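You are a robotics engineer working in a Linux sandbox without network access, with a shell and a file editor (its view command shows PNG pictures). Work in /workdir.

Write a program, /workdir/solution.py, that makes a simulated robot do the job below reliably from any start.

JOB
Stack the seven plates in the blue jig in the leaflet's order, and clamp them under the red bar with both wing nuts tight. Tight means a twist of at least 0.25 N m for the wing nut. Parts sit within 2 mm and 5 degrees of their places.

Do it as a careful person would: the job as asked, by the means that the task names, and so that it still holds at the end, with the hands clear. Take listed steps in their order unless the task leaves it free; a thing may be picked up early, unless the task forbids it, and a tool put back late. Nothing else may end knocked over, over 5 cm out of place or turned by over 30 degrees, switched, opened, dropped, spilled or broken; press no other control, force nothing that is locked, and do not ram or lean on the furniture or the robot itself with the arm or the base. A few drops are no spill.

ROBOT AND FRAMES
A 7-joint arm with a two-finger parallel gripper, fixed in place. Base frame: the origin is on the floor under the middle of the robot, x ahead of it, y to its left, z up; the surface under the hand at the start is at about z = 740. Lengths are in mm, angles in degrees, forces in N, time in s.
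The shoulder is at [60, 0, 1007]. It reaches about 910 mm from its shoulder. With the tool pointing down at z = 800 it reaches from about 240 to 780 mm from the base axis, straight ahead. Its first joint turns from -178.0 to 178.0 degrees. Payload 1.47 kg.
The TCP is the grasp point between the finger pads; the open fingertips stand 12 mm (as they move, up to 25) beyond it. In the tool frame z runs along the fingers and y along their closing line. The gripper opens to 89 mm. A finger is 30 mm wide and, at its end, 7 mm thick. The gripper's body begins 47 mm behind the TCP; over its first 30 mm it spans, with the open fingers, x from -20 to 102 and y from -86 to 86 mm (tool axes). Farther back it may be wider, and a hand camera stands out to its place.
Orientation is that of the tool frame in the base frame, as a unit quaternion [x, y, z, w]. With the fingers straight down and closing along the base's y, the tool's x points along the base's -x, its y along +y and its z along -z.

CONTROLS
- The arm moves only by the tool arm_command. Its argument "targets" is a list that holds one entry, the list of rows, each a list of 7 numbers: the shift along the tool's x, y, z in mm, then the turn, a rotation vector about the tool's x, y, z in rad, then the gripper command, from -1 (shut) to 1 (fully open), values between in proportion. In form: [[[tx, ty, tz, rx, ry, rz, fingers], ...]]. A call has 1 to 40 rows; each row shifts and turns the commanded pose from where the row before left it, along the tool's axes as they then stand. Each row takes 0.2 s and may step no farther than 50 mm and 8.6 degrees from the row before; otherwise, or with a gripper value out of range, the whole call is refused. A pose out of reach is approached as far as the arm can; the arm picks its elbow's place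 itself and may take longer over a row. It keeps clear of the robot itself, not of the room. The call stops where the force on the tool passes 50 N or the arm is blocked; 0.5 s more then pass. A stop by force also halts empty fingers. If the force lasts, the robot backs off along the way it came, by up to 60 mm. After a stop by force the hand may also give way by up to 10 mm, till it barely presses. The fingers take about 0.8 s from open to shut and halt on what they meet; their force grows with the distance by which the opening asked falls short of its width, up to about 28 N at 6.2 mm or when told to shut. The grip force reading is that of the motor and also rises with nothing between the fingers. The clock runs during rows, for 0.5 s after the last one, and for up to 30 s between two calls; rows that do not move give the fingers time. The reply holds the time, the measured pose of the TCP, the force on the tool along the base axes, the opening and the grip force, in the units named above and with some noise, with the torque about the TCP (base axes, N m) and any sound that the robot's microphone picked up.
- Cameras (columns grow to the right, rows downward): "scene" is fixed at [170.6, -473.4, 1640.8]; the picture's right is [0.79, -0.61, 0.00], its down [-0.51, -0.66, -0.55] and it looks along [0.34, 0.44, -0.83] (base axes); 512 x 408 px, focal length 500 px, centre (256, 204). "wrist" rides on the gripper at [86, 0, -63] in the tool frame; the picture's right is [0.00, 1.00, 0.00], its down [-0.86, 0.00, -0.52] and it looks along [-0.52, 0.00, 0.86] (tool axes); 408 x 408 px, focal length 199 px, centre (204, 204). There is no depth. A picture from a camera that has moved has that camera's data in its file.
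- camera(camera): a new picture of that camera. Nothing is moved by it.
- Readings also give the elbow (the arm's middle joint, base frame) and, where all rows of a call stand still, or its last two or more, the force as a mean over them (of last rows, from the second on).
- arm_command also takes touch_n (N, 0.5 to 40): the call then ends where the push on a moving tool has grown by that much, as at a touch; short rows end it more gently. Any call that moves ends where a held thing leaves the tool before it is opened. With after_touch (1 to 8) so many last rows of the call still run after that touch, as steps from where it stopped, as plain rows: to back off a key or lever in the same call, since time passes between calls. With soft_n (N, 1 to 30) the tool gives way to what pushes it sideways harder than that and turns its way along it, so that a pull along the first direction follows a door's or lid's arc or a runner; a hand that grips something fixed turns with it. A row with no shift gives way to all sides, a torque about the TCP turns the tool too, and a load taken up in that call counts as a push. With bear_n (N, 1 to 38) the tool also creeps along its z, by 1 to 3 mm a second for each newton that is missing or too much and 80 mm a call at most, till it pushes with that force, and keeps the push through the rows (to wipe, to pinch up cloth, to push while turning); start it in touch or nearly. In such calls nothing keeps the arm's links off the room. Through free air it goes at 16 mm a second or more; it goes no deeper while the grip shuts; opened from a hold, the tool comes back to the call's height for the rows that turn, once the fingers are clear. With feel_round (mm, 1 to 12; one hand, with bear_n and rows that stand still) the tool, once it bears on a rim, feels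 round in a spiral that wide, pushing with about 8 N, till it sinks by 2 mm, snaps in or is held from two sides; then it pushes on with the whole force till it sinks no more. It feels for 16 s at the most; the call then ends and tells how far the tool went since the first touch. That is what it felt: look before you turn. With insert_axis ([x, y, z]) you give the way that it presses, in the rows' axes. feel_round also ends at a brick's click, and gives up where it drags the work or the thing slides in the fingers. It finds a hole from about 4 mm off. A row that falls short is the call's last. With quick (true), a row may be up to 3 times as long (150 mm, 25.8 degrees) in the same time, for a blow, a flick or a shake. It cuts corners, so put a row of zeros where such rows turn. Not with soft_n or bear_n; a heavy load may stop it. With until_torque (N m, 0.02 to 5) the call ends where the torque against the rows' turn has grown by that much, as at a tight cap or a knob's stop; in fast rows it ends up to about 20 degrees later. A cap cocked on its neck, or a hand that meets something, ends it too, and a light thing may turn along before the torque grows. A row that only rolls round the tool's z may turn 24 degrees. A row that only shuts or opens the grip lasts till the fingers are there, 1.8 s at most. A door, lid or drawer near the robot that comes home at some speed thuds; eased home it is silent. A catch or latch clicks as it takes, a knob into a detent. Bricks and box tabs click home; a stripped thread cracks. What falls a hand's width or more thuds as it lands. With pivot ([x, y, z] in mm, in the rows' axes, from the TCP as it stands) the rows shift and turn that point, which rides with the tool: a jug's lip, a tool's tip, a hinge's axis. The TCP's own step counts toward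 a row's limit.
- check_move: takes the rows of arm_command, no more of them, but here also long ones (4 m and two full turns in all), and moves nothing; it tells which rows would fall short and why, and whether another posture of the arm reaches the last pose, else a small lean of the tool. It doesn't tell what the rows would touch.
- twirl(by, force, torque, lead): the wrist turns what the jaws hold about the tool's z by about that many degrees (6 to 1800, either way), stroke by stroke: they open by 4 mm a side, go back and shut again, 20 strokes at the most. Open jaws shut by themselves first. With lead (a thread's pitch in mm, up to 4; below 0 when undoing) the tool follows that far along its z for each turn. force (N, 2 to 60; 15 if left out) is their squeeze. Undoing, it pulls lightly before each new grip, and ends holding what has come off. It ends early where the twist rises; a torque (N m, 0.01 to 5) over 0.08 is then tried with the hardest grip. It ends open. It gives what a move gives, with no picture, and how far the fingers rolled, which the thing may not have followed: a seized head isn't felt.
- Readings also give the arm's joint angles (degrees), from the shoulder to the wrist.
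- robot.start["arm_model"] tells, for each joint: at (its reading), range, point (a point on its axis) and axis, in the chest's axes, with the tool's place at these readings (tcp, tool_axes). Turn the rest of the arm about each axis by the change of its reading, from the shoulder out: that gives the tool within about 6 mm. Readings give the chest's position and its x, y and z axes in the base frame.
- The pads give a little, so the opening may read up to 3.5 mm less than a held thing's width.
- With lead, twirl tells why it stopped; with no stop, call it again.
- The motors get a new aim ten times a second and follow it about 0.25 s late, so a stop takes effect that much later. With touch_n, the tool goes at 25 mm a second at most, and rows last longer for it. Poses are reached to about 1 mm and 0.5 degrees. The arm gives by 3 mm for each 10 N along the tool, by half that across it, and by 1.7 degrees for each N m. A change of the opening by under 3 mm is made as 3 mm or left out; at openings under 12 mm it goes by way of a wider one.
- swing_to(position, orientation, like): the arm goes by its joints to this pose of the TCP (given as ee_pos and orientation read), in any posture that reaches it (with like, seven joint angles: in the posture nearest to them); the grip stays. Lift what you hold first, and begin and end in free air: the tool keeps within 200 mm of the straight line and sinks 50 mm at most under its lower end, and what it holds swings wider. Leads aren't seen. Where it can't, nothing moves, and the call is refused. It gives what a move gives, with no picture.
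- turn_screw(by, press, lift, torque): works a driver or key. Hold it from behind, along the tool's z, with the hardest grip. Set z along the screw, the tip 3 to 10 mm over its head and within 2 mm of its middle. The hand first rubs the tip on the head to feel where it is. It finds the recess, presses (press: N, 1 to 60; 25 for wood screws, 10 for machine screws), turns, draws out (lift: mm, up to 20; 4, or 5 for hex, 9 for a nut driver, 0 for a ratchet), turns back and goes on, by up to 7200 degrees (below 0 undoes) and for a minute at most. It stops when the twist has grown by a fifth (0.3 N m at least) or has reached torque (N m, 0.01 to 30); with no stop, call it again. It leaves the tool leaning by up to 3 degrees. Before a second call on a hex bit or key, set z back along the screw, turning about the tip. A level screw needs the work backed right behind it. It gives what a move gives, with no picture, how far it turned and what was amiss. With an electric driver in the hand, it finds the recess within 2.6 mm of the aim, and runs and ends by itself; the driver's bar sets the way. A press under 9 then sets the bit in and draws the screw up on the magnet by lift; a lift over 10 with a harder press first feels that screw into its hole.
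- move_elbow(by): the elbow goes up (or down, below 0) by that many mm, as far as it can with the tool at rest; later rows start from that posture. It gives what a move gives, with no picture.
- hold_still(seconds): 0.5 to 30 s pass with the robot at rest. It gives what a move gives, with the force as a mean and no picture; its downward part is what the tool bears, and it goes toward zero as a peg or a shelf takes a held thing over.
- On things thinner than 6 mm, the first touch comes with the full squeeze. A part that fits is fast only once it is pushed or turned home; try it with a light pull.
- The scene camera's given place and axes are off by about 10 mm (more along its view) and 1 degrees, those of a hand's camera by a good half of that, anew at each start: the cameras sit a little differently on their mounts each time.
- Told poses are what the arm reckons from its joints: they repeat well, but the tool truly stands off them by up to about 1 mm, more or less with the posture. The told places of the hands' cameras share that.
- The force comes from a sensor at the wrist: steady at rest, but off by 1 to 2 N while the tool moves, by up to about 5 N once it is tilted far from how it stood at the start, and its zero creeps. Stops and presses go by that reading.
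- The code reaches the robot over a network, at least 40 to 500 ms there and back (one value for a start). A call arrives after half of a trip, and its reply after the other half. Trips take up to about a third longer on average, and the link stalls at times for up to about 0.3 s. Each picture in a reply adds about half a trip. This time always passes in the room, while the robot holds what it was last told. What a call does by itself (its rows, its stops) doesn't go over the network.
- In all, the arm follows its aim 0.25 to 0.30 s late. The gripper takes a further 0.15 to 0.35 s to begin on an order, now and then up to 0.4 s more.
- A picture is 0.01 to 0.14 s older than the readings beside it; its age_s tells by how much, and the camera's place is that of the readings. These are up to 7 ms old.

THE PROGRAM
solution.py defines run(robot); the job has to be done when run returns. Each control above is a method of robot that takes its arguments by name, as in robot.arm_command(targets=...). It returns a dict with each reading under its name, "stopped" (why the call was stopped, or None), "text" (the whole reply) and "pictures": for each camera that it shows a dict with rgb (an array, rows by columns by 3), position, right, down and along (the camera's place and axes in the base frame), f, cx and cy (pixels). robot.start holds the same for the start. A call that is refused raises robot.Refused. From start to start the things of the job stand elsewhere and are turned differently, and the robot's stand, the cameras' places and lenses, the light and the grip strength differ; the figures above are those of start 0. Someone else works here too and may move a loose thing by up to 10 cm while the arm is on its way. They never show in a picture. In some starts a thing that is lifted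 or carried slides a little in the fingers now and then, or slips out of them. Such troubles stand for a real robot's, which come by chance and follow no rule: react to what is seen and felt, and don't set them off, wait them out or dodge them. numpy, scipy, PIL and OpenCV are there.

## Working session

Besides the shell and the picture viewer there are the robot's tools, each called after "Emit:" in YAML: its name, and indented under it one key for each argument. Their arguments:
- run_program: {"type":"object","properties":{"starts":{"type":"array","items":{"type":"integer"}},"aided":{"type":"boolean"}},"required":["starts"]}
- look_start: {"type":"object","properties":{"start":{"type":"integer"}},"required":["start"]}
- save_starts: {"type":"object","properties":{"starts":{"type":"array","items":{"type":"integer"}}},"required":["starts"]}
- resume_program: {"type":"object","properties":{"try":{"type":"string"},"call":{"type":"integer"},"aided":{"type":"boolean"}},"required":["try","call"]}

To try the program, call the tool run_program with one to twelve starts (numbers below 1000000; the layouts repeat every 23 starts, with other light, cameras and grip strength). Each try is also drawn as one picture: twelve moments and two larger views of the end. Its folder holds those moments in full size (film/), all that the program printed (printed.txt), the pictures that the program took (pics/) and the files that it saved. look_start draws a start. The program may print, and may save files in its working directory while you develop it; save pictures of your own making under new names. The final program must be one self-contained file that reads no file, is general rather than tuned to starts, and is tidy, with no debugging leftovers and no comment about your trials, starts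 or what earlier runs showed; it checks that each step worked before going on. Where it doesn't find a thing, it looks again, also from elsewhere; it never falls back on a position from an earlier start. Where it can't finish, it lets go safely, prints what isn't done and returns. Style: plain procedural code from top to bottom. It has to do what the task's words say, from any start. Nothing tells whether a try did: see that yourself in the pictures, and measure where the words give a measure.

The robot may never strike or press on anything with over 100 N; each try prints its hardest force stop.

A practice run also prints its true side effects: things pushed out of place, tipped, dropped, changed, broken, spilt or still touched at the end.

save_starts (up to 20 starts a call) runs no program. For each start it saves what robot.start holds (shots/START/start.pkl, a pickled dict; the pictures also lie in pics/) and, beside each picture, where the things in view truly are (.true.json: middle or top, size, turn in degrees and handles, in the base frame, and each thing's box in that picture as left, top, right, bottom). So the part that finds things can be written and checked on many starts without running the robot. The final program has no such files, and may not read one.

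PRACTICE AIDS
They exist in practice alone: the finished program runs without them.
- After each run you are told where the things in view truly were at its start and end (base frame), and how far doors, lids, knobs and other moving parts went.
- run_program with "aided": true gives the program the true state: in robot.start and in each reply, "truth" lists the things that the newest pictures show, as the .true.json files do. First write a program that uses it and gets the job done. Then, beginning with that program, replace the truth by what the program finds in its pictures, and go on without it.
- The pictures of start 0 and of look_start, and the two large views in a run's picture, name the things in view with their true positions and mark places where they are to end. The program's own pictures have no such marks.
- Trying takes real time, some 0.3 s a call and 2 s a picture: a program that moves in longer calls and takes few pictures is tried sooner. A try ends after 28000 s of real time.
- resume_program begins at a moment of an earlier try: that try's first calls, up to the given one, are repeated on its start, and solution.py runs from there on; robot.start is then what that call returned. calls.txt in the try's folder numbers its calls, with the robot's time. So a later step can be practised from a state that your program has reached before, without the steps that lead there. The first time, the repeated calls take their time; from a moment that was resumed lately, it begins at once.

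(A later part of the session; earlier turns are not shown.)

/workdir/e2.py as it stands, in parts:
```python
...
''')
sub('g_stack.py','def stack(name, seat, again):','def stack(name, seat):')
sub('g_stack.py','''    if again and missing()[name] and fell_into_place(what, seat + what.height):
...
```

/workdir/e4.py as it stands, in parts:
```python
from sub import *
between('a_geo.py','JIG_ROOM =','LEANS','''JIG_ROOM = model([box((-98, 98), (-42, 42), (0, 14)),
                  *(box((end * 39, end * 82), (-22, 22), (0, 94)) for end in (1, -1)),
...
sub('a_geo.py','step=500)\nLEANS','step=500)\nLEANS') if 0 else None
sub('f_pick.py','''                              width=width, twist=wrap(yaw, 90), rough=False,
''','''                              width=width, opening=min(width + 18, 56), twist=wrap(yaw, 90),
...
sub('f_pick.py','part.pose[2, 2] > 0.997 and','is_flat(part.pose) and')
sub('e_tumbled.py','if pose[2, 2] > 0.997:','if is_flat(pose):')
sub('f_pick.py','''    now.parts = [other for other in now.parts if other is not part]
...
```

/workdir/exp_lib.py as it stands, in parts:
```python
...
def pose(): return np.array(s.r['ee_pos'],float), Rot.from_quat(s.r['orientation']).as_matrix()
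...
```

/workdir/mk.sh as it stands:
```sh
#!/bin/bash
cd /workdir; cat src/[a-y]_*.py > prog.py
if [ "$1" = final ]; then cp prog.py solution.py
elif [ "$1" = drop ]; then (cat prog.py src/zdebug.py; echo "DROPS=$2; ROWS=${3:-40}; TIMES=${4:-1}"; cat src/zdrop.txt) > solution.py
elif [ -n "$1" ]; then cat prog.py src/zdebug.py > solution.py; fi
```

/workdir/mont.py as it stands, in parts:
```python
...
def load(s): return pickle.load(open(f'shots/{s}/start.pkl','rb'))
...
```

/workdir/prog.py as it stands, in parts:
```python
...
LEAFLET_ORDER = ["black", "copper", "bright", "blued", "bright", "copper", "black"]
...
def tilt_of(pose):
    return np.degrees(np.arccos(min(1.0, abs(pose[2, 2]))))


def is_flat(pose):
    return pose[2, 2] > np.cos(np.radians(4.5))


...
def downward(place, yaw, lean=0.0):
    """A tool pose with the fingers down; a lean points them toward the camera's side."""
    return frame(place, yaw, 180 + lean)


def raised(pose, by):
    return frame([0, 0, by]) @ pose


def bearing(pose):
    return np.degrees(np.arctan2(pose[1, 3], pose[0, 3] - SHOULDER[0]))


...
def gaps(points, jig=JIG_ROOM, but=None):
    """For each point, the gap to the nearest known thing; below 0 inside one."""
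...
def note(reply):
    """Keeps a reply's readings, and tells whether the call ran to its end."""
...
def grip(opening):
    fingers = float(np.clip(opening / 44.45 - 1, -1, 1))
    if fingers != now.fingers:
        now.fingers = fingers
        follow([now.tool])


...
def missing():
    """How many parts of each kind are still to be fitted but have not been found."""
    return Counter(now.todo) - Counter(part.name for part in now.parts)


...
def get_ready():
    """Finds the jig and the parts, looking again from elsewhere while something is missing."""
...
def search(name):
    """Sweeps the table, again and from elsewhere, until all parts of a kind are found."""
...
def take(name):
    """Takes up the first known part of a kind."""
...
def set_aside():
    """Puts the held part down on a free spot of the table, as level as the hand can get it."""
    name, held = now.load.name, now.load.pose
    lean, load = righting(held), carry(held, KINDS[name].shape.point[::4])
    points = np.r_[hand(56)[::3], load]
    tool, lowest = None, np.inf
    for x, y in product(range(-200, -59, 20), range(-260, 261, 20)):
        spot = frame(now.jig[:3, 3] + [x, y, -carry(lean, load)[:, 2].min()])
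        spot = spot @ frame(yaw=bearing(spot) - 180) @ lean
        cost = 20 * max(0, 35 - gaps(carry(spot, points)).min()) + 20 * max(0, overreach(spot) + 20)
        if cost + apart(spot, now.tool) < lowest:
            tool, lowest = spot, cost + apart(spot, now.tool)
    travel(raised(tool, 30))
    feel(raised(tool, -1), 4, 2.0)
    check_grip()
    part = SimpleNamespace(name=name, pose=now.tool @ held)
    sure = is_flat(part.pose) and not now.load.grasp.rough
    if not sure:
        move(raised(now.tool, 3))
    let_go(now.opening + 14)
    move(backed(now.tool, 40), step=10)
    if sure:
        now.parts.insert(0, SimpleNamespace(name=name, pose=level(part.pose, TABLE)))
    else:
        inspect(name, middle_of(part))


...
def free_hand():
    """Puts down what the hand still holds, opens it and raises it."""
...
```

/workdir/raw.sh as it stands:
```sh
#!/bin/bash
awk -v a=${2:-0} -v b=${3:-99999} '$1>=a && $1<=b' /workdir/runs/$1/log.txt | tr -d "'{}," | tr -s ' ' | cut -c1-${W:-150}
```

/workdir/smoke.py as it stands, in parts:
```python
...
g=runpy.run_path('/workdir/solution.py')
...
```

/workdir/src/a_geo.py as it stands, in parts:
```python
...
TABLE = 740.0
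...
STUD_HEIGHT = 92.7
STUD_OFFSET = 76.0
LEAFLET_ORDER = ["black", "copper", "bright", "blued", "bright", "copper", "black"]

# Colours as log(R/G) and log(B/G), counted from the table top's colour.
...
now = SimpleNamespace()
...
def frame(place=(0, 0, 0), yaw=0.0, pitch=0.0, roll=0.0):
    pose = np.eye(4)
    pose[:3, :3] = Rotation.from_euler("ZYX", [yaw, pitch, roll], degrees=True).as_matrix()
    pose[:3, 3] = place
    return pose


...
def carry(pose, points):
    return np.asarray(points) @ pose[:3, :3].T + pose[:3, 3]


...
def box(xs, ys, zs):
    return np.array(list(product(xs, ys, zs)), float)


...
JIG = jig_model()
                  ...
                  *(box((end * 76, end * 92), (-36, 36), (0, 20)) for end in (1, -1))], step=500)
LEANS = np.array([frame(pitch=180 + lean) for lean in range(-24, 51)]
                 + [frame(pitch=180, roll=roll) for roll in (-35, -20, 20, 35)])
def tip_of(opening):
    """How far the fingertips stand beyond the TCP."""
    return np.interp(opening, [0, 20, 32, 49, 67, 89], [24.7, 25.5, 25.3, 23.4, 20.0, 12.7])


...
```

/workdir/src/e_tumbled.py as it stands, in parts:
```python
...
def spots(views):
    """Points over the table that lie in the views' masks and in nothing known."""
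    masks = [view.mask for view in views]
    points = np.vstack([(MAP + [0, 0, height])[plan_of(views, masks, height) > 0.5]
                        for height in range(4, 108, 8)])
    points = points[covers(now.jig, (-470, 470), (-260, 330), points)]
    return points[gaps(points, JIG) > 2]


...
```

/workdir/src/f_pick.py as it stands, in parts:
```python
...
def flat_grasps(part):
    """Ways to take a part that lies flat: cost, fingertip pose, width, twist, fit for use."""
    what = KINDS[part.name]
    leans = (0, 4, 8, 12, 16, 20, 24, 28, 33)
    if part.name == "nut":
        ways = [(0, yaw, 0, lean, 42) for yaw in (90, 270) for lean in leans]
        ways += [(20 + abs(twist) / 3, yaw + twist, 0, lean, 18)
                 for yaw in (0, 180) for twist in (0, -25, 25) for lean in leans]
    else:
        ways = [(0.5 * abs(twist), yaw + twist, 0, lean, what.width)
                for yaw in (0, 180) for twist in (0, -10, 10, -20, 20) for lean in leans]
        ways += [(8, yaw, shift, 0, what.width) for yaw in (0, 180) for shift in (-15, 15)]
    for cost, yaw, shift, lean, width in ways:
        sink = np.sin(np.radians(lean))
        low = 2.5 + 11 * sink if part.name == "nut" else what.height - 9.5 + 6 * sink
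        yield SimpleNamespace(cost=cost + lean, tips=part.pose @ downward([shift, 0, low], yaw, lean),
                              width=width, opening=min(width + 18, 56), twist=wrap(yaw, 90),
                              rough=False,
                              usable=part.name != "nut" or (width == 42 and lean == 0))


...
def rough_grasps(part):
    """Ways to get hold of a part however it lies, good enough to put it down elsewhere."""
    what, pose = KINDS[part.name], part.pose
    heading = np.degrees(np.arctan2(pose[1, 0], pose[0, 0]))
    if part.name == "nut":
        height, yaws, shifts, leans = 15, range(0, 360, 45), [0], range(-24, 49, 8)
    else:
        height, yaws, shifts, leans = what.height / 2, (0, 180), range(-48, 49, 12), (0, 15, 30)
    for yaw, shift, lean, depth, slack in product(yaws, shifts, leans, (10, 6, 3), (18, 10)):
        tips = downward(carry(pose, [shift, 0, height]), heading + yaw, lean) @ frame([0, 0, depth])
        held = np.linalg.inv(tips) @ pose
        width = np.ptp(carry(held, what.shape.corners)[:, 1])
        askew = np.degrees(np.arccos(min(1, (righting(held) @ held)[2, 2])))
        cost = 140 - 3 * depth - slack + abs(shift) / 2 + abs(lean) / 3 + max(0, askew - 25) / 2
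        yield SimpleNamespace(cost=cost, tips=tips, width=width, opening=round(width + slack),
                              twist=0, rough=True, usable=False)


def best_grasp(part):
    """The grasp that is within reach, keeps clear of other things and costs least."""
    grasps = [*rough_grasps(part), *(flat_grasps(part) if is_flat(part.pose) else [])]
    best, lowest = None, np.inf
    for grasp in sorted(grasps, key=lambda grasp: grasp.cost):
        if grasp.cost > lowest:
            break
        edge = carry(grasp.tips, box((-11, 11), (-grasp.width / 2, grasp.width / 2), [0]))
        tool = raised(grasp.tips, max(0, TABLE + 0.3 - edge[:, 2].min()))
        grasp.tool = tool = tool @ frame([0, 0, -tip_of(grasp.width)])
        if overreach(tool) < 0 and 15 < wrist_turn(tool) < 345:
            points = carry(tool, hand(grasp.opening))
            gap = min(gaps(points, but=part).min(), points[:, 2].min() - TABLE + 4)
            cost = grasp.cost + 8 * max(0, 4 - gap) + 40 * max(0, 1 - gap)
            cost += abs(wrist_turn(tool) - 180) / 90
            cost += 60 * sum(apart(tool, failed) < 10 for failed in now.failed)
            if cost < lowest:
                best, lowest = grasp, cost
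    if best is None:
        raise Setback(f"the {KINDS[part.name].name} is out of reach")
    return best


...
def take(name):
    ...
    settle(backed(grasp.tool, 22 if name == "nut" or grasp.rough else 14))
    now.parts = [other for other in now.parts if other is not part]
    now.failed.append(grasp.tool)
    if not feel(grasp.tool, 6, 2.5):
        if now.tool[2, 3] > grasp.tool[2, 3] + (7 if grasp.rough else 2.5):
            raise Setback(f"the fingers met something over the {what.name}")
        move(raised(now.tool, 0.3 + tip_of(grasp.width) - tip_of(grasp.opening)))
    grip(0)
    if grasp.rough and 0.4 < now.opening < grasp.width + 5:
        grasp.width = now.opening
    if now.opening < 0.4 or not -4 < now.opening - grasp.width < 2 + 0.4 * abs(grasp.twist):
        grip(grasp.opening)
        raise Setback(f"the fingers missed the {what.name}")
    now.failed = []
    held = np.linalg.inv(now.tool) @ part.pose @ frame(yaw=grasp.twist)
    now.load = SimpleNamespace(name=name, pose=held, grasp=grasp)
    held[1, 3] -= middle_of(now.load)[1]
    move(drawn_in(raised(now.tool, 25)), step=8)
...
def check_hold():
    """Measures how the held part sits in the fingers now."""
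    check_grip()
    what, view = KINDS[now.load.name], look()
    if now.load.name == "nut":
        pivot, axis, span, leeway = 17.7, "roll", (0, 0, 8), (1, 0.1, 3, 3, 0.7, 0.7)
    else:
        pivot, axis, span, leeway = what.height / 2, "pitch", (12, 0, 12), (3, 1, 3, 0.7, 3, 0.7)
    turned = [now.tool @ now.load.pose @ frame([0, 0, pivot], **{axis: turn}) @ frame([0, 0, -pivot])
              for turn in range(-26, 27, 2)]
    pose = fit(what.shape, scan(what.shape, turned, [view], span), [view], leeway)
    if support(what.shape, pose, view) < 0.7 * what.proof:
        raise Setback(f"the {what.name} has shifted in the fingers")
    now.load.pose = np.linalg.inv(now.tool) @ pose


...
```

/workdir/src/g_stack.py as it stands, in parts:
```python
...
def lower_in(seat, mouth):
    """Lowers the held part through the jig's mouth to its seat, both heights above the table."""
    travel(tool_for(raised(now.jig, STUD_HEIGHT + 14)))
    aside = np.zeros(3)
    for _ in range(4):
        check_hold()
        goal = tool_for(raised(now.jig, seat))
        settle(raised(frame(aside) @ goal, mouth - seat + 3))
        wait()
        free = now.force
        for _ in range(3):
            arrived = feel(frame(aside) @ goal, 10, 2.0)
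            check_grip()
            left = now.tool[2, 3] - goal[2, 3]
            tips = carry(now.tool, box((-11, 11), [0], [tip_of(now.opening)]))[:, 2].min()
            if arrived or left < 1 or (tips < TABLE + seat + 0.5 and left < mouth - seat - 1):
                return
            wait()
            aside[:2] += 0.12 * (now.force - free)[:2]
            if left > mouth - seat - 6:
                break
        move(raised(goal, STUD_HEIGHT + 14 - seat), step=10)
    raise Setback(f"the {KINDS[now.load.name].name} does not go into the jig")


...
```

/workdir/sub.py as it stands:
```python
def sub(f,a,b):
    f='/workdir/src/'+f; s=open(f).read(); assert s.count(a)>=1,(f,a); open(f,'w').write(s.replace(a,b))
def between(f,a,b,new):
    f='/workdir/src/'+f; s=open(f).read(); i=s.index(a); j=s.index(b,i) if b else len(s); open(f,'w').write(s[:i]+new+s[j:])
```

Emit:
run_program:
  starts: [12]

```text
start 12: the program ran to its end; ended at 175 s after 93 calls; force stops 0; side effects: none; picture: runs/022_start12/film.png
truly, at the start (base frame, mm): thick black plate middle [608.0, 138.0, 758.0], turned -2.0 degrees; copper plate middle [537.0, -289.0, 756.0], turned -36.0 degrees; bright plate middle [612.0, 257.0, 756.0], turned -2.0 degrees; blued plate middle [466.0, -386.0, 757.0], turned -36.0 degrees; bright plate middle [605.0, 78.0, 756.0], turned -2.0 degrees; copper plate middle [610.0, 197.0, 756.0], turned -2.0 degrees; thick black plate middle [502.0, -337.0, 758.0], turned -36.0 degrees; clamp bar middle [431.0, -434.0, 759.0], turned -36.0 degrees; wing nut middle [517.0, -25.0, 750.0], turned 174.0 degrees; wing nut middle [702.0, 70.0, 750.0], turned -45.0 degrees; plate rest middle [484.0, -362.0, 747.0], turned -126.0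 degrees
truly, at the end (base frame, mm): thick black plate middle [608.0, 138.0, 758.0], turned -2.0 degrees; copper plate middle [537.0, -289.0, 756.0], turned -36.0 degrees; bright plate middle [612.0, 257.0, 756.0], turned -2.0 degrees; blued plate middle [466.0, -386.0, 757.0], turned -36.0 degrees; bright plate middle [605.0, 78.0, 756.0], turned -2.0 degrees; copper plate middle [610.0, 197.0, 756.0], turned -2.0 degrees; thick black plate middle [502.0, -337.0, 758.0], turned -36.0 degrees; clamp bar middle [431.0, -434.0, 759.0], turned -36.0 degrees; wing nut middle [517.0, -25.0, 750.0], turned 174.0 degrees; wing nut middle [702.0, 70.0, 750.0], turned -45.0 degrees; plate rest middle [484.0, -362.0, 747.0], turned -126.0 degrees; plate rest middle [609.0, 167.0, 747.0], turned -92.0 degrees; leaflet middle [870.0, -17.0, 873.0], turned -92.0 degrees
48 0 tip centre above table -0.01 F [-0.3 -0.2  0.6] halfwidth -1.2 j [ -2.  14. -10. 140.   5.  27. -16.]
48 -8 tip centre above table 1.91 F [-0.3  0.1  0. ] halfwidth 13.7 j [ -1.  18. -10. 131.   2.  39. -13.]
48 -16 tip centre above table 4.21 F [ 0.  -0.6  0.3] halfwidth 15.3 j [ -1.  22. -10. 123.   1.  51. -12.]
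48 -24 tip centre above table 6.06 F [-0.5 -0.2  0.2] halfwidth 14.9 j [ -1.  28. -10. 113.   0.  63. -11.]
48 12 tip centre above table 3.01 F [0.4 0.2 0.5] halfwidth 14.5 j [ -4.  10.  -6. 150.  19.   9. -29.]
48 24 tip centre above table 6.0 F [0.3 0.2 0.8] halfwidth 14.8 j [  -2.   11.   -1.  145.  102.    2. -104.]
48 40 tip centre above table 9.45 F [-0.1  0.2  0.5] halfwidth 14.7 j [  -4.    8.   -9.  149.  151.   19. -162.]
48 50 tip centre above table 11.3 F [0.1 0.4 0.9] halfwidth 14.8 j [  -7.    8.  -10.  156.  155.   35. -169.]
48 56 tip centre above table 12.67 F [0.3 0.7 1.7] halfwidth 15.3 j [  -8.   10.  -11.  160.  156.   46. -172.]
20 0 tip centre above table -0.1 F [-0.2 -0.2  0.4] halfwidth -10.0 j [ -3.  13.  -9. 139.   4.  28. -15.]
20 -8 tip centre above table 1.95 F [-0.2  0.2 -0.1] halfwidth 14.0 j [ -3.  17.  -9. 131.   1.  40. -12.]
20 -16 tip centre above table 4.09 F [-0.4 -0.1  0.1] halfwidth 14.8 j [ -3.  22.  -9. 122.   0.  51. -11.]
20 -24 tip centre above table 6.11 F [-0.5 -0.3  0.1] halfwidth 15.0 j [ -2.  28.  -8. 113.  -0.  63. -11.]
20 12 tip centre above table 3.16 F [0.  0.  1.4] halfwidth 15.2 j [ -6.   9.  -5. 150.  19.   9. -28.]
20 24 tip centre above table 6.21 F [-0.2  0.4  0.1] halfwidth 15.3 j [  -2.   11.   -1.  145.  101.    1. -104.]
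20 40 tip centre above table 9.73 F [0.1 0.3 0.6] halfwidth 15.1 j [  -4.    8.   -8.  149.  151.   18. -161.]
20 50 tip centre above table 11.73 F [0.1 0.5 1.2] halfwidth 15.3 j [  -7.    8.  -10.  156.  156.   35. -170.]
20 56 tip centre above table 12.62 F [-0.1  0.7  1.2] halfwidth 15.2 j [  -8.    9.  -11.  160.  156.   46. -172.]
```

```bash
cd /workdir && ls runs/021_start12/film | head -20; grep -a "plate rest" runs/021_start12/*.txt | head -3 | cut -c1-100; ./raw.sh 021_start12 0 2500 | awk '$2=="."' | python3 -c "
import sys,re
for l in sys.stdin:
    m=re.search(r'F \[(\S+) (\S+) (\S+)\]',l)
    f=[float(x) for x in m.groups()]
    p=re.search(r'\[(\S+) (\S+) (\S+) (\S+) (\S+)\]',l); p=[float(x) for x in p.groups()]
    if p[2]<800 and p[1]<-140 and float(l.split()[0])>500: print(l[:95].strip())
" | head -40
```

```text
00_0s.png
01_52s.png
02_117s.png
03_191s.png
04_301s.png
05_464s.png
06_751s.png
07_933s.png
08_1176s.png
09_1472s.png
10_1818s.png
11_2195s.png
1493.5 . 608 [485.0 -170.3 798.5 158.2 33.1] F [0.9 0.0 -0.5] T [0.11 0.14 0.04] o 41.6 j3 14
1498.0 . 609 [485.5 -170.4 769.3 158.2 33.2] F [0.5 0.3 0.2] T [0.09 0.09 0.05] o 41.6 j3 13 j
1499.5 . 610 [485.5 -170.4 769.2 158.2 33.2] F [0.4 0.2 0.0] T [0.09 0.1 0.05] o 55.6 j3 13 j7
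1507.7 . 615 [497.7 -175.6 795.1 158.1 0.2] F [0.6 -0.1 -0.7] T [0.07 0.11 0.05] o 55.6 j3 -18
1509.0 . 616 [497.2 -174.7 790.9 158.7 0.2] F [0.6 0.1 -0.4] T [0.05 0.11 0.04] o 55.6 j3 -18
1510.4 . 617 [497.5 -175.8 789.9 158.6 0.2] F [0.7 -0.1 -0.5] T [0.06 0.13 0.04] o 55.6 j3 -18
1513.3 . 618 [497.4 -175.8 766.6 158.1 0.1] F [0.7 -0.2 -0.7] T [0.08 0.13 0.05] o 55.6 j3 -17
1515.6 . 619 [497.5 -175.8 766.8 158.2 0.1] F [0.4 -0.3 -0.6] T [0.1 0.08 0.04] o 41.6 j3 -17
1517.5 . 620 [497.2 -176.0 792.0 158.2 0.1] F [0.8 0.0 -0.8] T [0.05 0.13 0.05] o 41.6 j3 -18
1714.9 . 694 [466.0 -157.0 793.9 22.3 24.1] F [0.8 -0.1 -0.4] T [0.13 0.11 0.11] o 59.5 j3 -26
1716.2 . 695 [466.5 -158.3 789.8 22.3 23.6] F [1.2 0.0 -0.3] T [0.12 0.17 0.11] o 59.5 j3 -26
1717.5 . 696 [465.6 -157.6 787.9 22.3 23.9] F [1.3 -0.5 -0.4] T [0.2 0.18 0.14] o 59.5 j3 -26
1718.9 . 697 [466.5 -156.8 787.6 22.2 24.0] F [1.5 -0.4 -0.4] T [0.19 0.21 0.14] o 59.5 j3 -25
1720.2 . 698 [465.7 -157.4 786.6 22.2 24.0] F [1.3 0.2 -0.2] T [0.11 0.19 0.11] o 59.5 j3 -25
1722.9 . 699 [474.8 -153.9 767.6 22.4 24.1] F [1.2 0.0 -0.4] T [0.13 0.17 0.13] o 59.5 j3 -23
1725.2 . 700 [475.4 -153.9 769.2 22.5 24.2] F [-0.4 1.0 6.4] T [0.18 0.29 0.13] o 16.9 j3 -23
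1727.2 . 701 [474.9 -153.2 792.8 22.5 24.2] F [1.4 -0.4 -0.6] T [0.18 0.21 0.14] o 16.9 j3 -25
1735.8 . 702 [464.6 -149.9 798.0 159.6 49.8] F [1.3 0.0 0.1] T [0.18 0.24 0.04] o 16.9 j3 114
1739.3 . 703 [466.2 -150.0 780.0 159.7 50.1] F [1.0 0.7 0.9] T [0.14 0.13 0.0] o 16.9 j3 118 j
1740.6 . 704 [466.3 -150.1 783.1 159.7 50.1] F [1.4 0.4 -0.1] T [0.13 0.22 -0.02] o 16.9 j3 11
1742.2 . 705 [466.4 -150.0 783.0 159.7 50.1] F [1.5 0.4 0.2] T [0.12 0.22 -0.02] o 30.4 j3 118
1780.3 . 719 [501.8 -151.7 795.2 -101.1 8.2] F [1.3 -0.2 -0.2] T [0.07 0.23 0.0] o 56.4 j3 2 j
1781.7 . 720 [503.6 -152.0 789.8 -100.5 8.1] F [1.0 0.0 -0.6] T [0.03 0.17 0.02] o 56.4 j3 2 j
1783.0 . 721 [502.7 -150.9 788.9 -101.1 8.2] F [1.1 -0.3 -0.2] T [0.1 0.2 0.02] o 56.4 j3 2 j7
1784.4 . 722 [502.8 -152.5 789.1 -100.5 7.8] F [1.1 -0.1 -0.1] T [0.07 0.19 0.03] o 56.4 j3 2
1785.7 . 723 [503.2 -151.1 787.9 -101.1 8.1] F [1.4 -0.3 -0.1] T [0.11 0.24 0.01] o 56.4 j3 2
1787.1 . 724 [501.9 -151.7 787.9 -100.8 7.9] F [1.3 -0.2 -0.3] T [0.07 0.23 0.01] o 56.4 j3 2
1789.8 . 725 [502.1 -154.5 767.2 -100.8 7.9] F [1.2 -0.3 -0.3] T [0.09 0.2 0.02] o 56.4 j3 2 j
1791.8 . 726 [504.2 -154.9 772.5 -100.6 7.9] F [-0.9 1.3 10.0] T [0.12 0.28 0.05] o 16.1 j3 2
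1793.7 . 727 [502.3 -154.7 791.9 -100.8 7.9] F [1.1 -0.2 -0.3] T [0.07 0.19 0.02] o 12.5 j3 2
1805.1 . 729 [486.1 -149.8 776.2 160.4 50.4] F [1.5 0.4 0.8] T [0.18 0.26 0.01] o 12.5 j3 49 j
1806.4 . 730 [485.3 -149.8 779.7 161.0 50.0] F [1.4 0.2 -0.3] T [0.15 0.2 0.0] o 12.5 j3 50 j7
1808.0 . 731 [485.3 -149.9 779.7 161.0 50.0] F [1.4 0.1 0.1] T [0.15 0.2 0.01] o 26.5 j3 50 j7
1847.6 . 745 [503.3 -182.3 793.1 72.0 23.8] F [1.2 -0.4 0.0] T [0.15 0.16 0.15] o 58.5 j3 -16
1848.9 . 746 [503.4 -181.3 789.2 72.0 23.9] F [1.3 -0.4 -0.1] T [0.15 0.17 0.15] o 58.5 j3 -16
1851.8 . 747 [505.7 -173.0 766.5 72.6 24.2] F [1.4 -0.6 0.1] T [0.17 0.21 0.16] o 58.5 j3 -14
1854.1 . 748 [505.2 -174.2 769.5 72.6 24.1] F [1.0 -0.2 0.4] T [0.12 0.1 0.13] o 16.1 j3 -14 j
1856.0 . 749 [504.9 -174.4 794.0 72.6 24.1] F [1.3 -0.4 -0.1] T [0.13 0.2 0.17] o 15.6 j3 -15
1866.0 . 751 [485.6 -169.5 785.8 158.2 50.2] F [1.3 0.2 0.3] T [0.15 0.19 0.03] o 15.6 j3 -47
1867.5 . 752 [485.5 -169.4 789.2 158.2 50.2] F [1.3 -0.2 0.3] T [0.19 0.21 0.04] o 0.0 j3 -47
```

View /workdir/runs/021_start12/film.png

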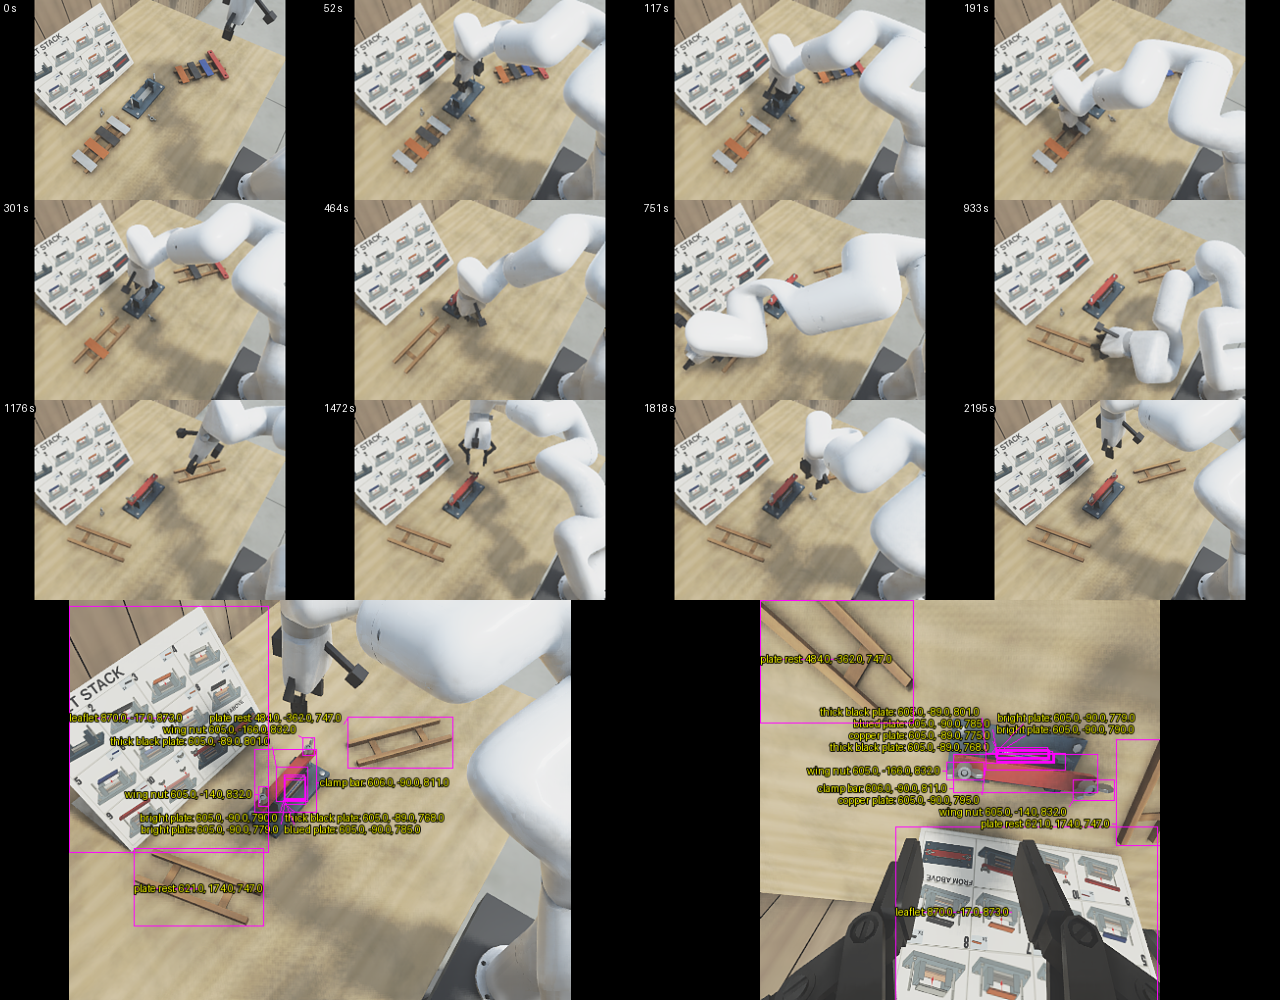

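```bash
cd /workdir && python3 - <<'EOF'
from sub import *
sub('a_geo.py','STUD_OFFSET = 76.0\n','STUD_OFFSET = 76.0\nWING_TIP_HEIGHT = 17.7\n')
sub('a_geo.py','for lean in range(-24, 51)]','for lean in range(-24, 55)]')
sub('f_pick.py','pivot, axis, span, leeway = 17.7,','pivot, axis, span, leeway = WING_TIP_HEIGHT,')
between('f_pick.py','''    if part.name == "nut":
        height, yaws''','''        held = np.linalg.inv(tips) @ pose''','''    if part.name == "nut":
        ways = [*product([0], [(0, 0, WING_TIP_HEIGHT)], (90, 270), range(-24, 49, 8)),
                *product([60], [(0, 0, 8)], range(0, 360, 45), (-24, 0, 24, 48))]
    else:
        ways = [(abs(shift) / 2, (shift, 0, what.height / 2), yaw, lean)
                for shift, yaw, lean in product(range(-48, 49, 12), (0, 180), (0, 15, 30))]
    for (cost, point, yaw, lean), depth, slack in product(ways, (10, 6, 3), (18, 10)):
        tips = downward(carry(pose, point), heading + yaw, lean)
        tips = tips @ frame([10 * np.sign(lean), 0, depth])
''')
sub('f_pick.py','cost = 140 - 3 * depth - slack + abs(shift) / 2 + abs(lean) / 3 + max(0, askew - 25) / 2',
 'cost += 140 - 3 * depth - slack + abs(lean) / 3 + max(0, askew - 25) / 2')
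sub('f_pick.py','''        edge = carry(grasp.tips, box((-11, 11), (-grasp.width / 2, grasp.width / 2), [0]))
        tool = raised(grasp.tips, max(0, TABLE + 0.3 - edge[:, 2].min()))
        grasp.tool = tool = tool @ frame([0, 0, -tip_of(grasp.width)])
''','''        edge = carry(grasp.tips, box((-15, 15), (-grasp.width / 2, grasp.width / 2), [0]))
        excess = max(0, TABLE + 0.2 - edge[:, 2].min()) / -grasp.tips[2, 2]
        grasp.tool = tool = grasp.tips @ frame([0, 0, -tip_of(grasp.width) - excess])
''')
sub('g_stack.py','box((-11, 11), [0]','box((-15, 15), [0]')
sub('f_pick.py','''    grip(0)
    if grasp.rough and 0.4''','''    grip(grasp.width - 9 if name == "nut" else 0)
    if grasp.rough and now.fingers < 0 and 0.4''') if 0 else None
sub('e_tumbled.py','''    return points[gaps(points, JIG) > 2]''','''    gap = gaps(points, JIG)
    return points[(gap > 2) & (np.minimum(gap, points[:, 2] - TABLE) < 30)]''')
EOF
sed -n 25,50p src/f_pick.py
```

```text
def righting(held):
    """The lean of the tool, of those possible near the table, that brings a part most level."""
    return LEANS[(LEANS @ held)[:, 2, 2].argmax()]


def rough_grasps(part):
    """Ways to get hold of a part however it lies, good enough to put it down elsewhere."""
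    what, pose = KINDS[part.name], part.pose
    heading = np.degrees(np.arctan2(pose[1, 0], pose[0, 0]))
    if part.name == "nut":
        ways = [*product([0], [(0, 0, WING_TIP_HEIGHT)], (90, 270), range(-24, 49, 8)),
                *product([60], [(0, 0, 8)], range(0, 360, 45), (-24, 0, 24, 48))]
    else:
        ways = [(abs(shift) / 2, (shift, 0, what.height / 2), yaw, lean)
                for shift, yaw, lean in product(range(-48, 49, 12), (0, 180), (0, 15, 30))]
    for (cost, point, yaw, lean), depth, slack in product(ways, (10, 6, 3), (18, 10)):
        tips = downward(carry(pose, point), heading + yaw, lean)
        tips = tips @ frame([10 * np.sign(lean), 0, depth])
        held = np.linalg.inv(tips) @ pose
        width = np.ptp(carry(held, what.shape.corners)[:, 1])
        askew = np.degrees(np.arccos(min(1, (righting(held) @ held)[2, 2])))
        cost += 140 - 3 * depth - slack + abs(lean) / 3 + max(0, askew - 25) / 2
        yield SimpleNamespace(cost=cost, tips=tips, width=width, opening=round(width + slack),
                              twist=0, rough=True, usable=False)
```

```bash
cd /workdir && python3 - <<'EOF'
from sub import *
sub('f_pick.py','frame([10 * np.sign(lean), 0, depth])','frame([np.clip(0.75 * lean, -12, 12), 0, depth])')
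sub('f_pick.py','spot = spot @ frame(yaw=bearing(spot) - 180) @ lean','spot = spot @ frame(yaw=bearing(spot) - (180 if tilt_of(lean) < 35 else 120)) @ lean')
EOF
cat > src/zexp.txt <<'EOF'

# ---- experiment: righting a nut
def tip_over():
    global flat_grasps, righting, rough_grasps
    keep = flat_grasps, righting, rough_grasps
    def fg(part):
        for yaw in (90,270):
            for lean in (-20,):
                yield SimpleNamespace(cost=0,tips=part.pose@downward([0,0,9],yaw,lean),width=42,opening=56,twist=0,rough=True,usable=False)
    flat_grasps, rough_grasps, righting = fg, (lambda p: []), (lambda h: frame(pitch=180+50))
    try: take('nut'); set_aside()
    finally: flat_grasps, righting, rough_grasps = keep
def _run(robot):
    now.robot, now.fingers, now.load = robot, 1.0, None
    now.jig, now.leaflet = None, None
    now.parts, now.fixed, now.failed, now.offsets = [], [], [], []
    now.todo = [*LEAFLET_ORDER, "bar", "nut", "nut"]
    note(robot.start); get_ready()
    now.parts.sort(key=lambda p:p.pose[0,3])
    for k in range(CYCLES):
        try:
            if missing()['nut']: search('nut')
            n=next(p for p in now.parts if p.name=='nut')
            if is_flat(n.pose): tip_over(); print(round(_t[0]),'tipped',[round(p.pose[2,2],2) for p in now.parts if p.name=='nut'][:1]); continue
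            take('nut'); g=now.load.grasp; o=now.opening; L=round(np.degrees(np.arcsin(g.tool[2,0])))
            set_aside(); print(round(_t[0]),'lean',L,'o',o,'->',[round(p.pose[2,2],2) for p in now.parts if p.name=='nut'])
        except Setback: free_hand()
    free_hand()
EOF
./mk.sh && (cat prog.py src/zdebug.py; echo "CYCLES=6"; cat src/zexp.txt) > solution.py && python3 -c "import solution" && cat smoke.py | head -40
```

```text
import pickle,runpy,os,numpy as np,builtins,dis,types
from scipy.spatial.transform import Rotation as R
S=pickle.load(open('/workdir/shots/0/start.pkl','rb')); os.chdir('/tmp')
class Done(BaseException): pass
class Robot:
    start=S; n=0
    class Refused(Exception): pass
    def r(s,**k):
        s.n+=1
        if s.n>8: raise Done
        return {**S,'text':'','stopped':None}
    arm_command=swing_to=hold_still=camera=r
g=runpy.run_path('/workdir/solution.py')
def names(c):
    for i in dis.get_instructions(c):
        if i.opname=='LOAD_GLOBAL': yield i.argval
    for k in c.co_consts:
        if isinstance(k,types.CodeType): yield from names(k)
used=set(names(compile(open('/workdir/solution.py').read(),'s','exec')))
print('undefined:',[n for n in used if n not in g and not hasattr(builtins,n)])
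try: g['run'](Robot())
except Done: print('smoke ok')
```

Emit:
run_program:
  starts: [12,13,14,15,16,17]

```text
start 12: the program ran to its end; ended at 508 s after 208 calls; force stops 0; side effects: none; picture: runs/023_start12/film.png
truly, at the start (base frame, mm): thick black plate middle [608.0, 138.0, 758.0], turned -2.0 degrees; copper plate middle [537.0, -289.0, 756.0], turned -36.0 degrees; bright plate middle [612.0, 257.0, 756.0], turned -2.0 degrees; blued plate middle [466.0, -386.0, 757.0], turned -36.0 degrees; bright plate middle [605.0, 78.0, 756.0], turned -2.0 degrees; copper plate middle [610.0, 197.0, 756.0], turned -2.0 degrees; thick black plate middle [502.0, -337.0, 758.0], turned -36.0 degrees; clamp bar middle [431.0, -434.0, 759.0], turned -36.0 degrees; wing nut middle [517.0, -25.0, 750.0], turned 174.0 degrees; wing nut middle [702.0, 70.0, 750.0], turned -45.0 degrees; plate rest middle [484.0, -362.0, 747.0], turned -126.0 degrees
truly, at the end (base frame, mm): thick black plate middle [608.0, 138.0, 758.0], turned -2.0 degrees; copper plate middle [537.0, -289.0, 756.0], turned -36.0 degrees; bright plate middle [612.0, 257.0, 756.0], turned -2.0 degrees; blued plate middle [466.0, -386.0, 757.0], turned -36.0 degrees; bright plate middle [605.0, 78.0, 756.0], turned -2.0 degrees; copper plate middle [610.0, 197.0, 756.0], turned -2.0 degrees; thick black plate middle [502.0, -337.0, 758.0], turned -36.0 degrees; clamp bar middle [431.0, -434.0, 759.0], turned -36.0 degrees; wing nut middle [552.0, -87.0, 750.0], turned 92.0 degrees; wing nut middle [702.0, 70.0, 750.0], turned -45.0 degrees; plate rest middle [609.0, 167.0, 747.0], turned -92.0 degrees; leaflet middle [870.0, -17.0, 873.0], turned -92.0 degrees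; plate rest middle [484.0, -362.0, 747.0], turned -126.0 degrees
140 tipped [np.float64(-0.25)]
172 set_aside a move was cut short
248 take the fingers met something over the wing nut
333 take the fingers met something over the wing nut
420 take the fingers met something over the wing nut
502 take the fingers met something over the wing nut
end 507 real 509

start 13: the program ran to its end; ended at 395 s after 174 calls; force stops 0; side effects: none; picture: runs/023_start13/film.png
truly, at the start (base frame, mm): thick black plate middle [591.0, 226.0, 758.0], turned 27.0 degrees; copper plate middle [575.0, -244.0, 756.0], turned -7.0 degrees; bright plate middle [537.0, 333.0, 756.0], turned 27.0 degrees; blued plate middle [560.0, -363.0, 757.0], turned -7.0 degrees; bright plate middle [618.0, 172.0, 756.0], turned 27.0 degrees; copper plate middle [564.0, 279.0, 756.0], turned 27.0 degrees; thick black plate middle [568.0, -304.0, 758.0], turned -7.0 degrees; clamp bar middle [553.0, -423.0, 759.0], turned -7.0 degrees; wing nut middle [645.0, 97.0, 750.0], turned -7.0 degrees; wing nut middle [508.0, -90.0, 750.0], turned 89.0 degrees; plate rest middle [564.0, -334.0, 747.0], turned -97.0 degrees
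truly, at the end (base frame, mm): thick black plate middle [591.0, 226.0, 758.0], turned 27.0 degrees; copper plate middle [575.0, -244.0, 756.0], turned -7.0 degrees; bright plate middle [537.0, 333.0, 756.0], turned 27.0 degrees; blued plate middle [560.0, -363.0, 757.0], turned -7.0 degrees; bright plate middle [618.0, 172.0, 756.0], turned 27.0 degrees; copper plate middle [564.0, 279.0, 756.0], turned 27.0 degrees; thick black plate middle [568.0, -304.0, 758.0], turned -7.0 degrees; clamp bar middle [553.0, -423.0, 759.0], turned -7.0 degrees; wing nut middle [645.0, 97.0, 750.0], turned -7.0 degrees; wing nut middle [467.0, -40.0, 748.0], turned 144.0 degrees; plate rest middle [577.0, 253.0, 747.0], turned -63.0 degrees; plate rest middle [564.0, -334.0, 747.0], turned -97.0 degrees; leaflet middle [877.0, -58.0, 873.0], turned -107.0 degrees
118 tipped [np.float64(-0.25)]
178 lean -24 o 42.0 -> [np.float64(0.94), np.float64(1.0)]
223 lean 0 o 41.7 -> [np.float64(1.0), np.float64(1.0)]
275 tipped [np.float64(-0.51)]
337 lean -24 o 41.7 -> [np.float64(1.0), np.float64(1.0)]
387 tipped [np.float64(-0.23)]
end 395 real 407

start 14: the program ran to its end; ended at 445 s after 179 calls; force stops 0; side effects: none; picture: runs/023_start14/film.png
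truly, at the start (base frame, mm): thick black plate middle [594.0, 206.0, 758.0], turned 6.0 degrees; copper plate middle [502.0, -241.0, 756.0], turned 24.0 degrees; bright plate middle [581.0, 325.0, 756.0], turned 6.0 degrees; blued plate middle [550.0, -351.0, 757.0], turned 24.0 degrees; bright plate middle [601.0, 146.0, 756.0], turned 6.0 degrees; copper plate middle [588.0, 266.0, 756.0], turned 6.0 degrees; thick black plate middle [526.0, -296.0, 758.0], turned 24.0 degrees; clamp bar middle [574.0, -406.0, 759.0], turned 24.0 degrees; wing nut middle [411.0, 30.0, 750.0], turned 91.0 degrees; wing nut middle [502.0, 9.0, 750.0], turned 64.0 degrees; plate rest middle [591.0, 236.0, 747.0], turned -84.0 degrees
truly, at the end (base frame, mm): thick black plate middle [594.0, 206.0, 758.0], turned 6.0 degrees; copper plate middle [502.0, -241.0, 756.0], turned 24.0 degrees; blued plate middle [550.0, -351.0, 757.0], turned 24.0 degrees; bright plate middle [601.0, 146.0, 756.0], turned 6.0 degrees; copper plate middle [588.0, 266.0, 756.0], turned 6.0 degrees; thick black plate middle [526.0, -296.0, 758.0], turned 24.0 degrees; clamp bar middle [574.0, -406.0, 759.0], turned 24.0 degrees; wing nut middle [414.0, 14.0, 750.0], turned -9.0 degrees; wing nut middle [502.0, 9.0, 750.0], turned 64.0 degrees; plate rest middle [591.0, 236.0, 747.0], turned -84.0 degrees; plate rest middle [538.0, -323.0, 747.0], turned -66.0 degrees
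131 tipped [np.float64(-0.24)]
191 lean -24 o 42.0 -> [np.float64(1.0), np.float64(1.0)]
246 tipped [np.float64(-0.25)]
312 lean -24 o 42.0 -> [np.float64(1.0), np.float64(1.0)]
370 tipped [np.float64(-0.24)]
436 lean -24 o 42.0 -> [np.float64(1.0), np.float64(1.0)]
end 444 real 443

start 15: the program ran to its end; ended at 396 s after 177 calls; force stops 0; side effects: none; picture: runs/023_start15/film.png
truly, at the start (base frame, mm): thick black plate middle [667.0, 233.0, 758.0], turned -12.0 degrees; copper plate middle [613.0, -211.0, 756.0], turned 26.0 degrees; bright plate middle [692.0, 350.0, 756.0], turned -12.0 degrees; blued plate middle [666.0, -319.0, 757.0], turned 26.0 degrees; bright plate middle [655.0, 174.0, 756.0], turned -12.0 degrees; copper plate middle [680.0, 292.0, 756.0], turned -12.0 degrees; thick black plate middle [639.0, -265.0, 758.0], turned 26.0 degrees; clamp bar middle [692.0, -372.0, 759.0], turned 26.0 degrees; wing nut middle [488.0, 388.0, 750.0], turned -114.0 degrees; wing nut middle [541.0, 125.0, 750.0], turned -103.0 degrees
truly, at the end (base frame, mm): thick black plate middle [667.0, 233.0, 758.0], turned -12.0 degrees; copper plate middle [613.0, -211.0, 756.0], turned 26.0 degrees; bright plate middle [692.0, 350.0, 756.0], turned -12.0 degrees; blued plate middle [666.0, -319.0, 757.0], turned 26.0 degrees; bright plate middle [655.0, 174.0, 756.0], turned -12.0 degrees; copper plate middle [680.0, 292.0, 756.0], turned -12.0 degrees; thick black plate middle [639.0, -265.0, 758.0], turned 26.0 degrees; clamp bar middle [692.0, -372.0, 759.0], turned 26.0 degrees; wing nut middle [493.0, 276.0, 748.0], turned -177.0 degrees; wing nut middle [541.0, 125.0, 750.0], turned -103.0 degrees; plate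 rest middle [674.0, 262.0, 747.0], turned -102.0 degrees
84 take the fingers missed the wing nut
188 tipped [np.float64(-0.25)]
242 lean -24 o 42.0 -> [np.float64(1.0), np.float64(1.0)]
286 tipped [np.float64(-0.51)]
343 lean -24 o 41.5 -> [np.float64(1.0), np.float64(1.0)]
388 tipped [np.float64(-0.26)]
end 396 real 426

start 16: the program ran to its end; ended at 465 s after 195 calls; force stops 0; side effects: none; picture: runs/023_start16/film.png
truly, at the start (base frame, mm): thick black plate middle [502.0, 79.0, 758.0], turned -28.0 degrees; copper plate middle [679.0, -285.0, 756.0], turned 16.0 degrees; bright plate middle [558.0, 185.0, 756.0], turned -28.0 degrees; blued plate middle [712.0, -401.0, 757.0], turned 16.0 degrees; bright plate middle [474.0, 26.0, 756.0], turned -28.0 degrees; copper plate middle [530.0, 132.0, 756.0], turned -28.0 degrees; thick black plate middle [696.0, -343.0, 758.0], turned 16.0 degrees; clamp bar middle [728.0, -459.0, 759.0], turned 16.0 degrees; wing nut middle [425.0, -322.0, 750.0], turned -160.0 degrees; wing nut middle [465.0, -134.0, 750.0], turned 180.0 degrees; plate rest middle [516.0, 105.0, 747.0], turned -118.0 degrees
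truly, at the end (base frame, mm): thick black plate middle [502.0, 79.0, 758.0], turned -28.0 degrees; copper plate middle [679.0, -285.0, 756.0], turned 16.0 degrees; blued plate middle [712.0, -401.0, 757.0], turned 16.0 degrees; bright plate middle [474.0, 26.0, 756.0], turned -28.0 degrees; thick black plate middle [696.0, -343.0, 758.0], turned 16.0 degrees; clamp bar middle [728.0, -459.0, 759.0], turned 16.0 degrees; wing nut middle [447.0, -337.0, 748.0], turned 103.0 degrees; wing nut middle [465.0, -134.0, 750.0], turned 180.0 degrees; plate rest middle [704.0, -372.0, 747.0], turned -74.0 degrees
119 tipped [np.float64(-0.51)]
176 lean -24 o 41.6 -> [np.float64(0.95), np.float64(1.0)]
203 set_aside a move was cut short
292 set_aside a move was cut short
409 lean -24 o 42.0 -> [np.float64(1.0), np.float64(1.0)]
457 tipped [np.float64(-0.25)]
end 465 real 483

start 17: the program ran to its end; ended at 426 s after 165 calls; force stops 0; side effects: none; picture: runs/023_start17/film.png
truly, at the start (base frame, mm): thick black plate middle [663.0, 183.0, 758.0], turned 34.0 degrees; copper plate middle [632.0, -290.0, 756.0], turned -10.0 degrees; bright plate middle [596.0, 282.0, 756.0], turned 34.0 degrees; blued plate middle [611.0, -408.0, 757.0], turned -10.0 degrees; bright plate middle [696.0, 133.0, 756.0], turned 34.0 degrees; copper plate middle [630.0, 232.0, 756.0], turned 34.0 degrees; thick black plate middle [622.0, -349.0, 758.0], turned -10.0 degrees; clamp bar middle [600.0, -467.0, 759.0], turned -10.0 degrees; wing nut middle [608.0, -30.0, 750.0], turned 28.0 degrees; wing nut middle [807.0, -75.0, 750.0], turned -143.0 degrees
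truly, at the end (base frame, mm): thick black plate middle [663.0, 183.0, 758.0], turned 34.0 degrees; copper plate middle [632.0, -290.0, 756.0], turned -10.0 degrees; bright plate middle [596.0, 282.0, 756.0], turned 34.0 degrees; blued plate middle [611.0, -408.0, 757.0], turned -10.0 degrees; bright plate middle [696.0, 133.0, 756.0], turned 34.0 degrees; copper plate middle [630.0, 232.0, 756.0], turned 34.0 degrees; thick black plate middle [622.0, -349.0, 758.0], turned -10.0 degrees; wing nut middle [596.0, -12.0, 750.0], turned 157.0 degrees; wing nut middle [807.0, -75.0, 750.0], turned -143.0 degrees; plate rest middle [646.0, 208.0, 747.0], turned -56.0 degrees; leaflet middle [952.0, 24.0, 873.0], turned -87.0 degrees; plate rest middle [616.0, -379.0, 747.0], turned -100.0 degrees
123 tipped [np.float64(-0.51)]
182 lean -24 o 41.7 -> [np.float64(1.0), np.float64(1.0)]
238 tipped [np.float64(-0.5)]
301 lean -24 o 41.7 -> [np.float64(1.0), np.float64(1.0)]
360 tipped [np.float64(-0.25)]
417 lean -24 o 42.0 -> [np.float64(1.0), np.float64(1.0)]
end 426 real 431
```

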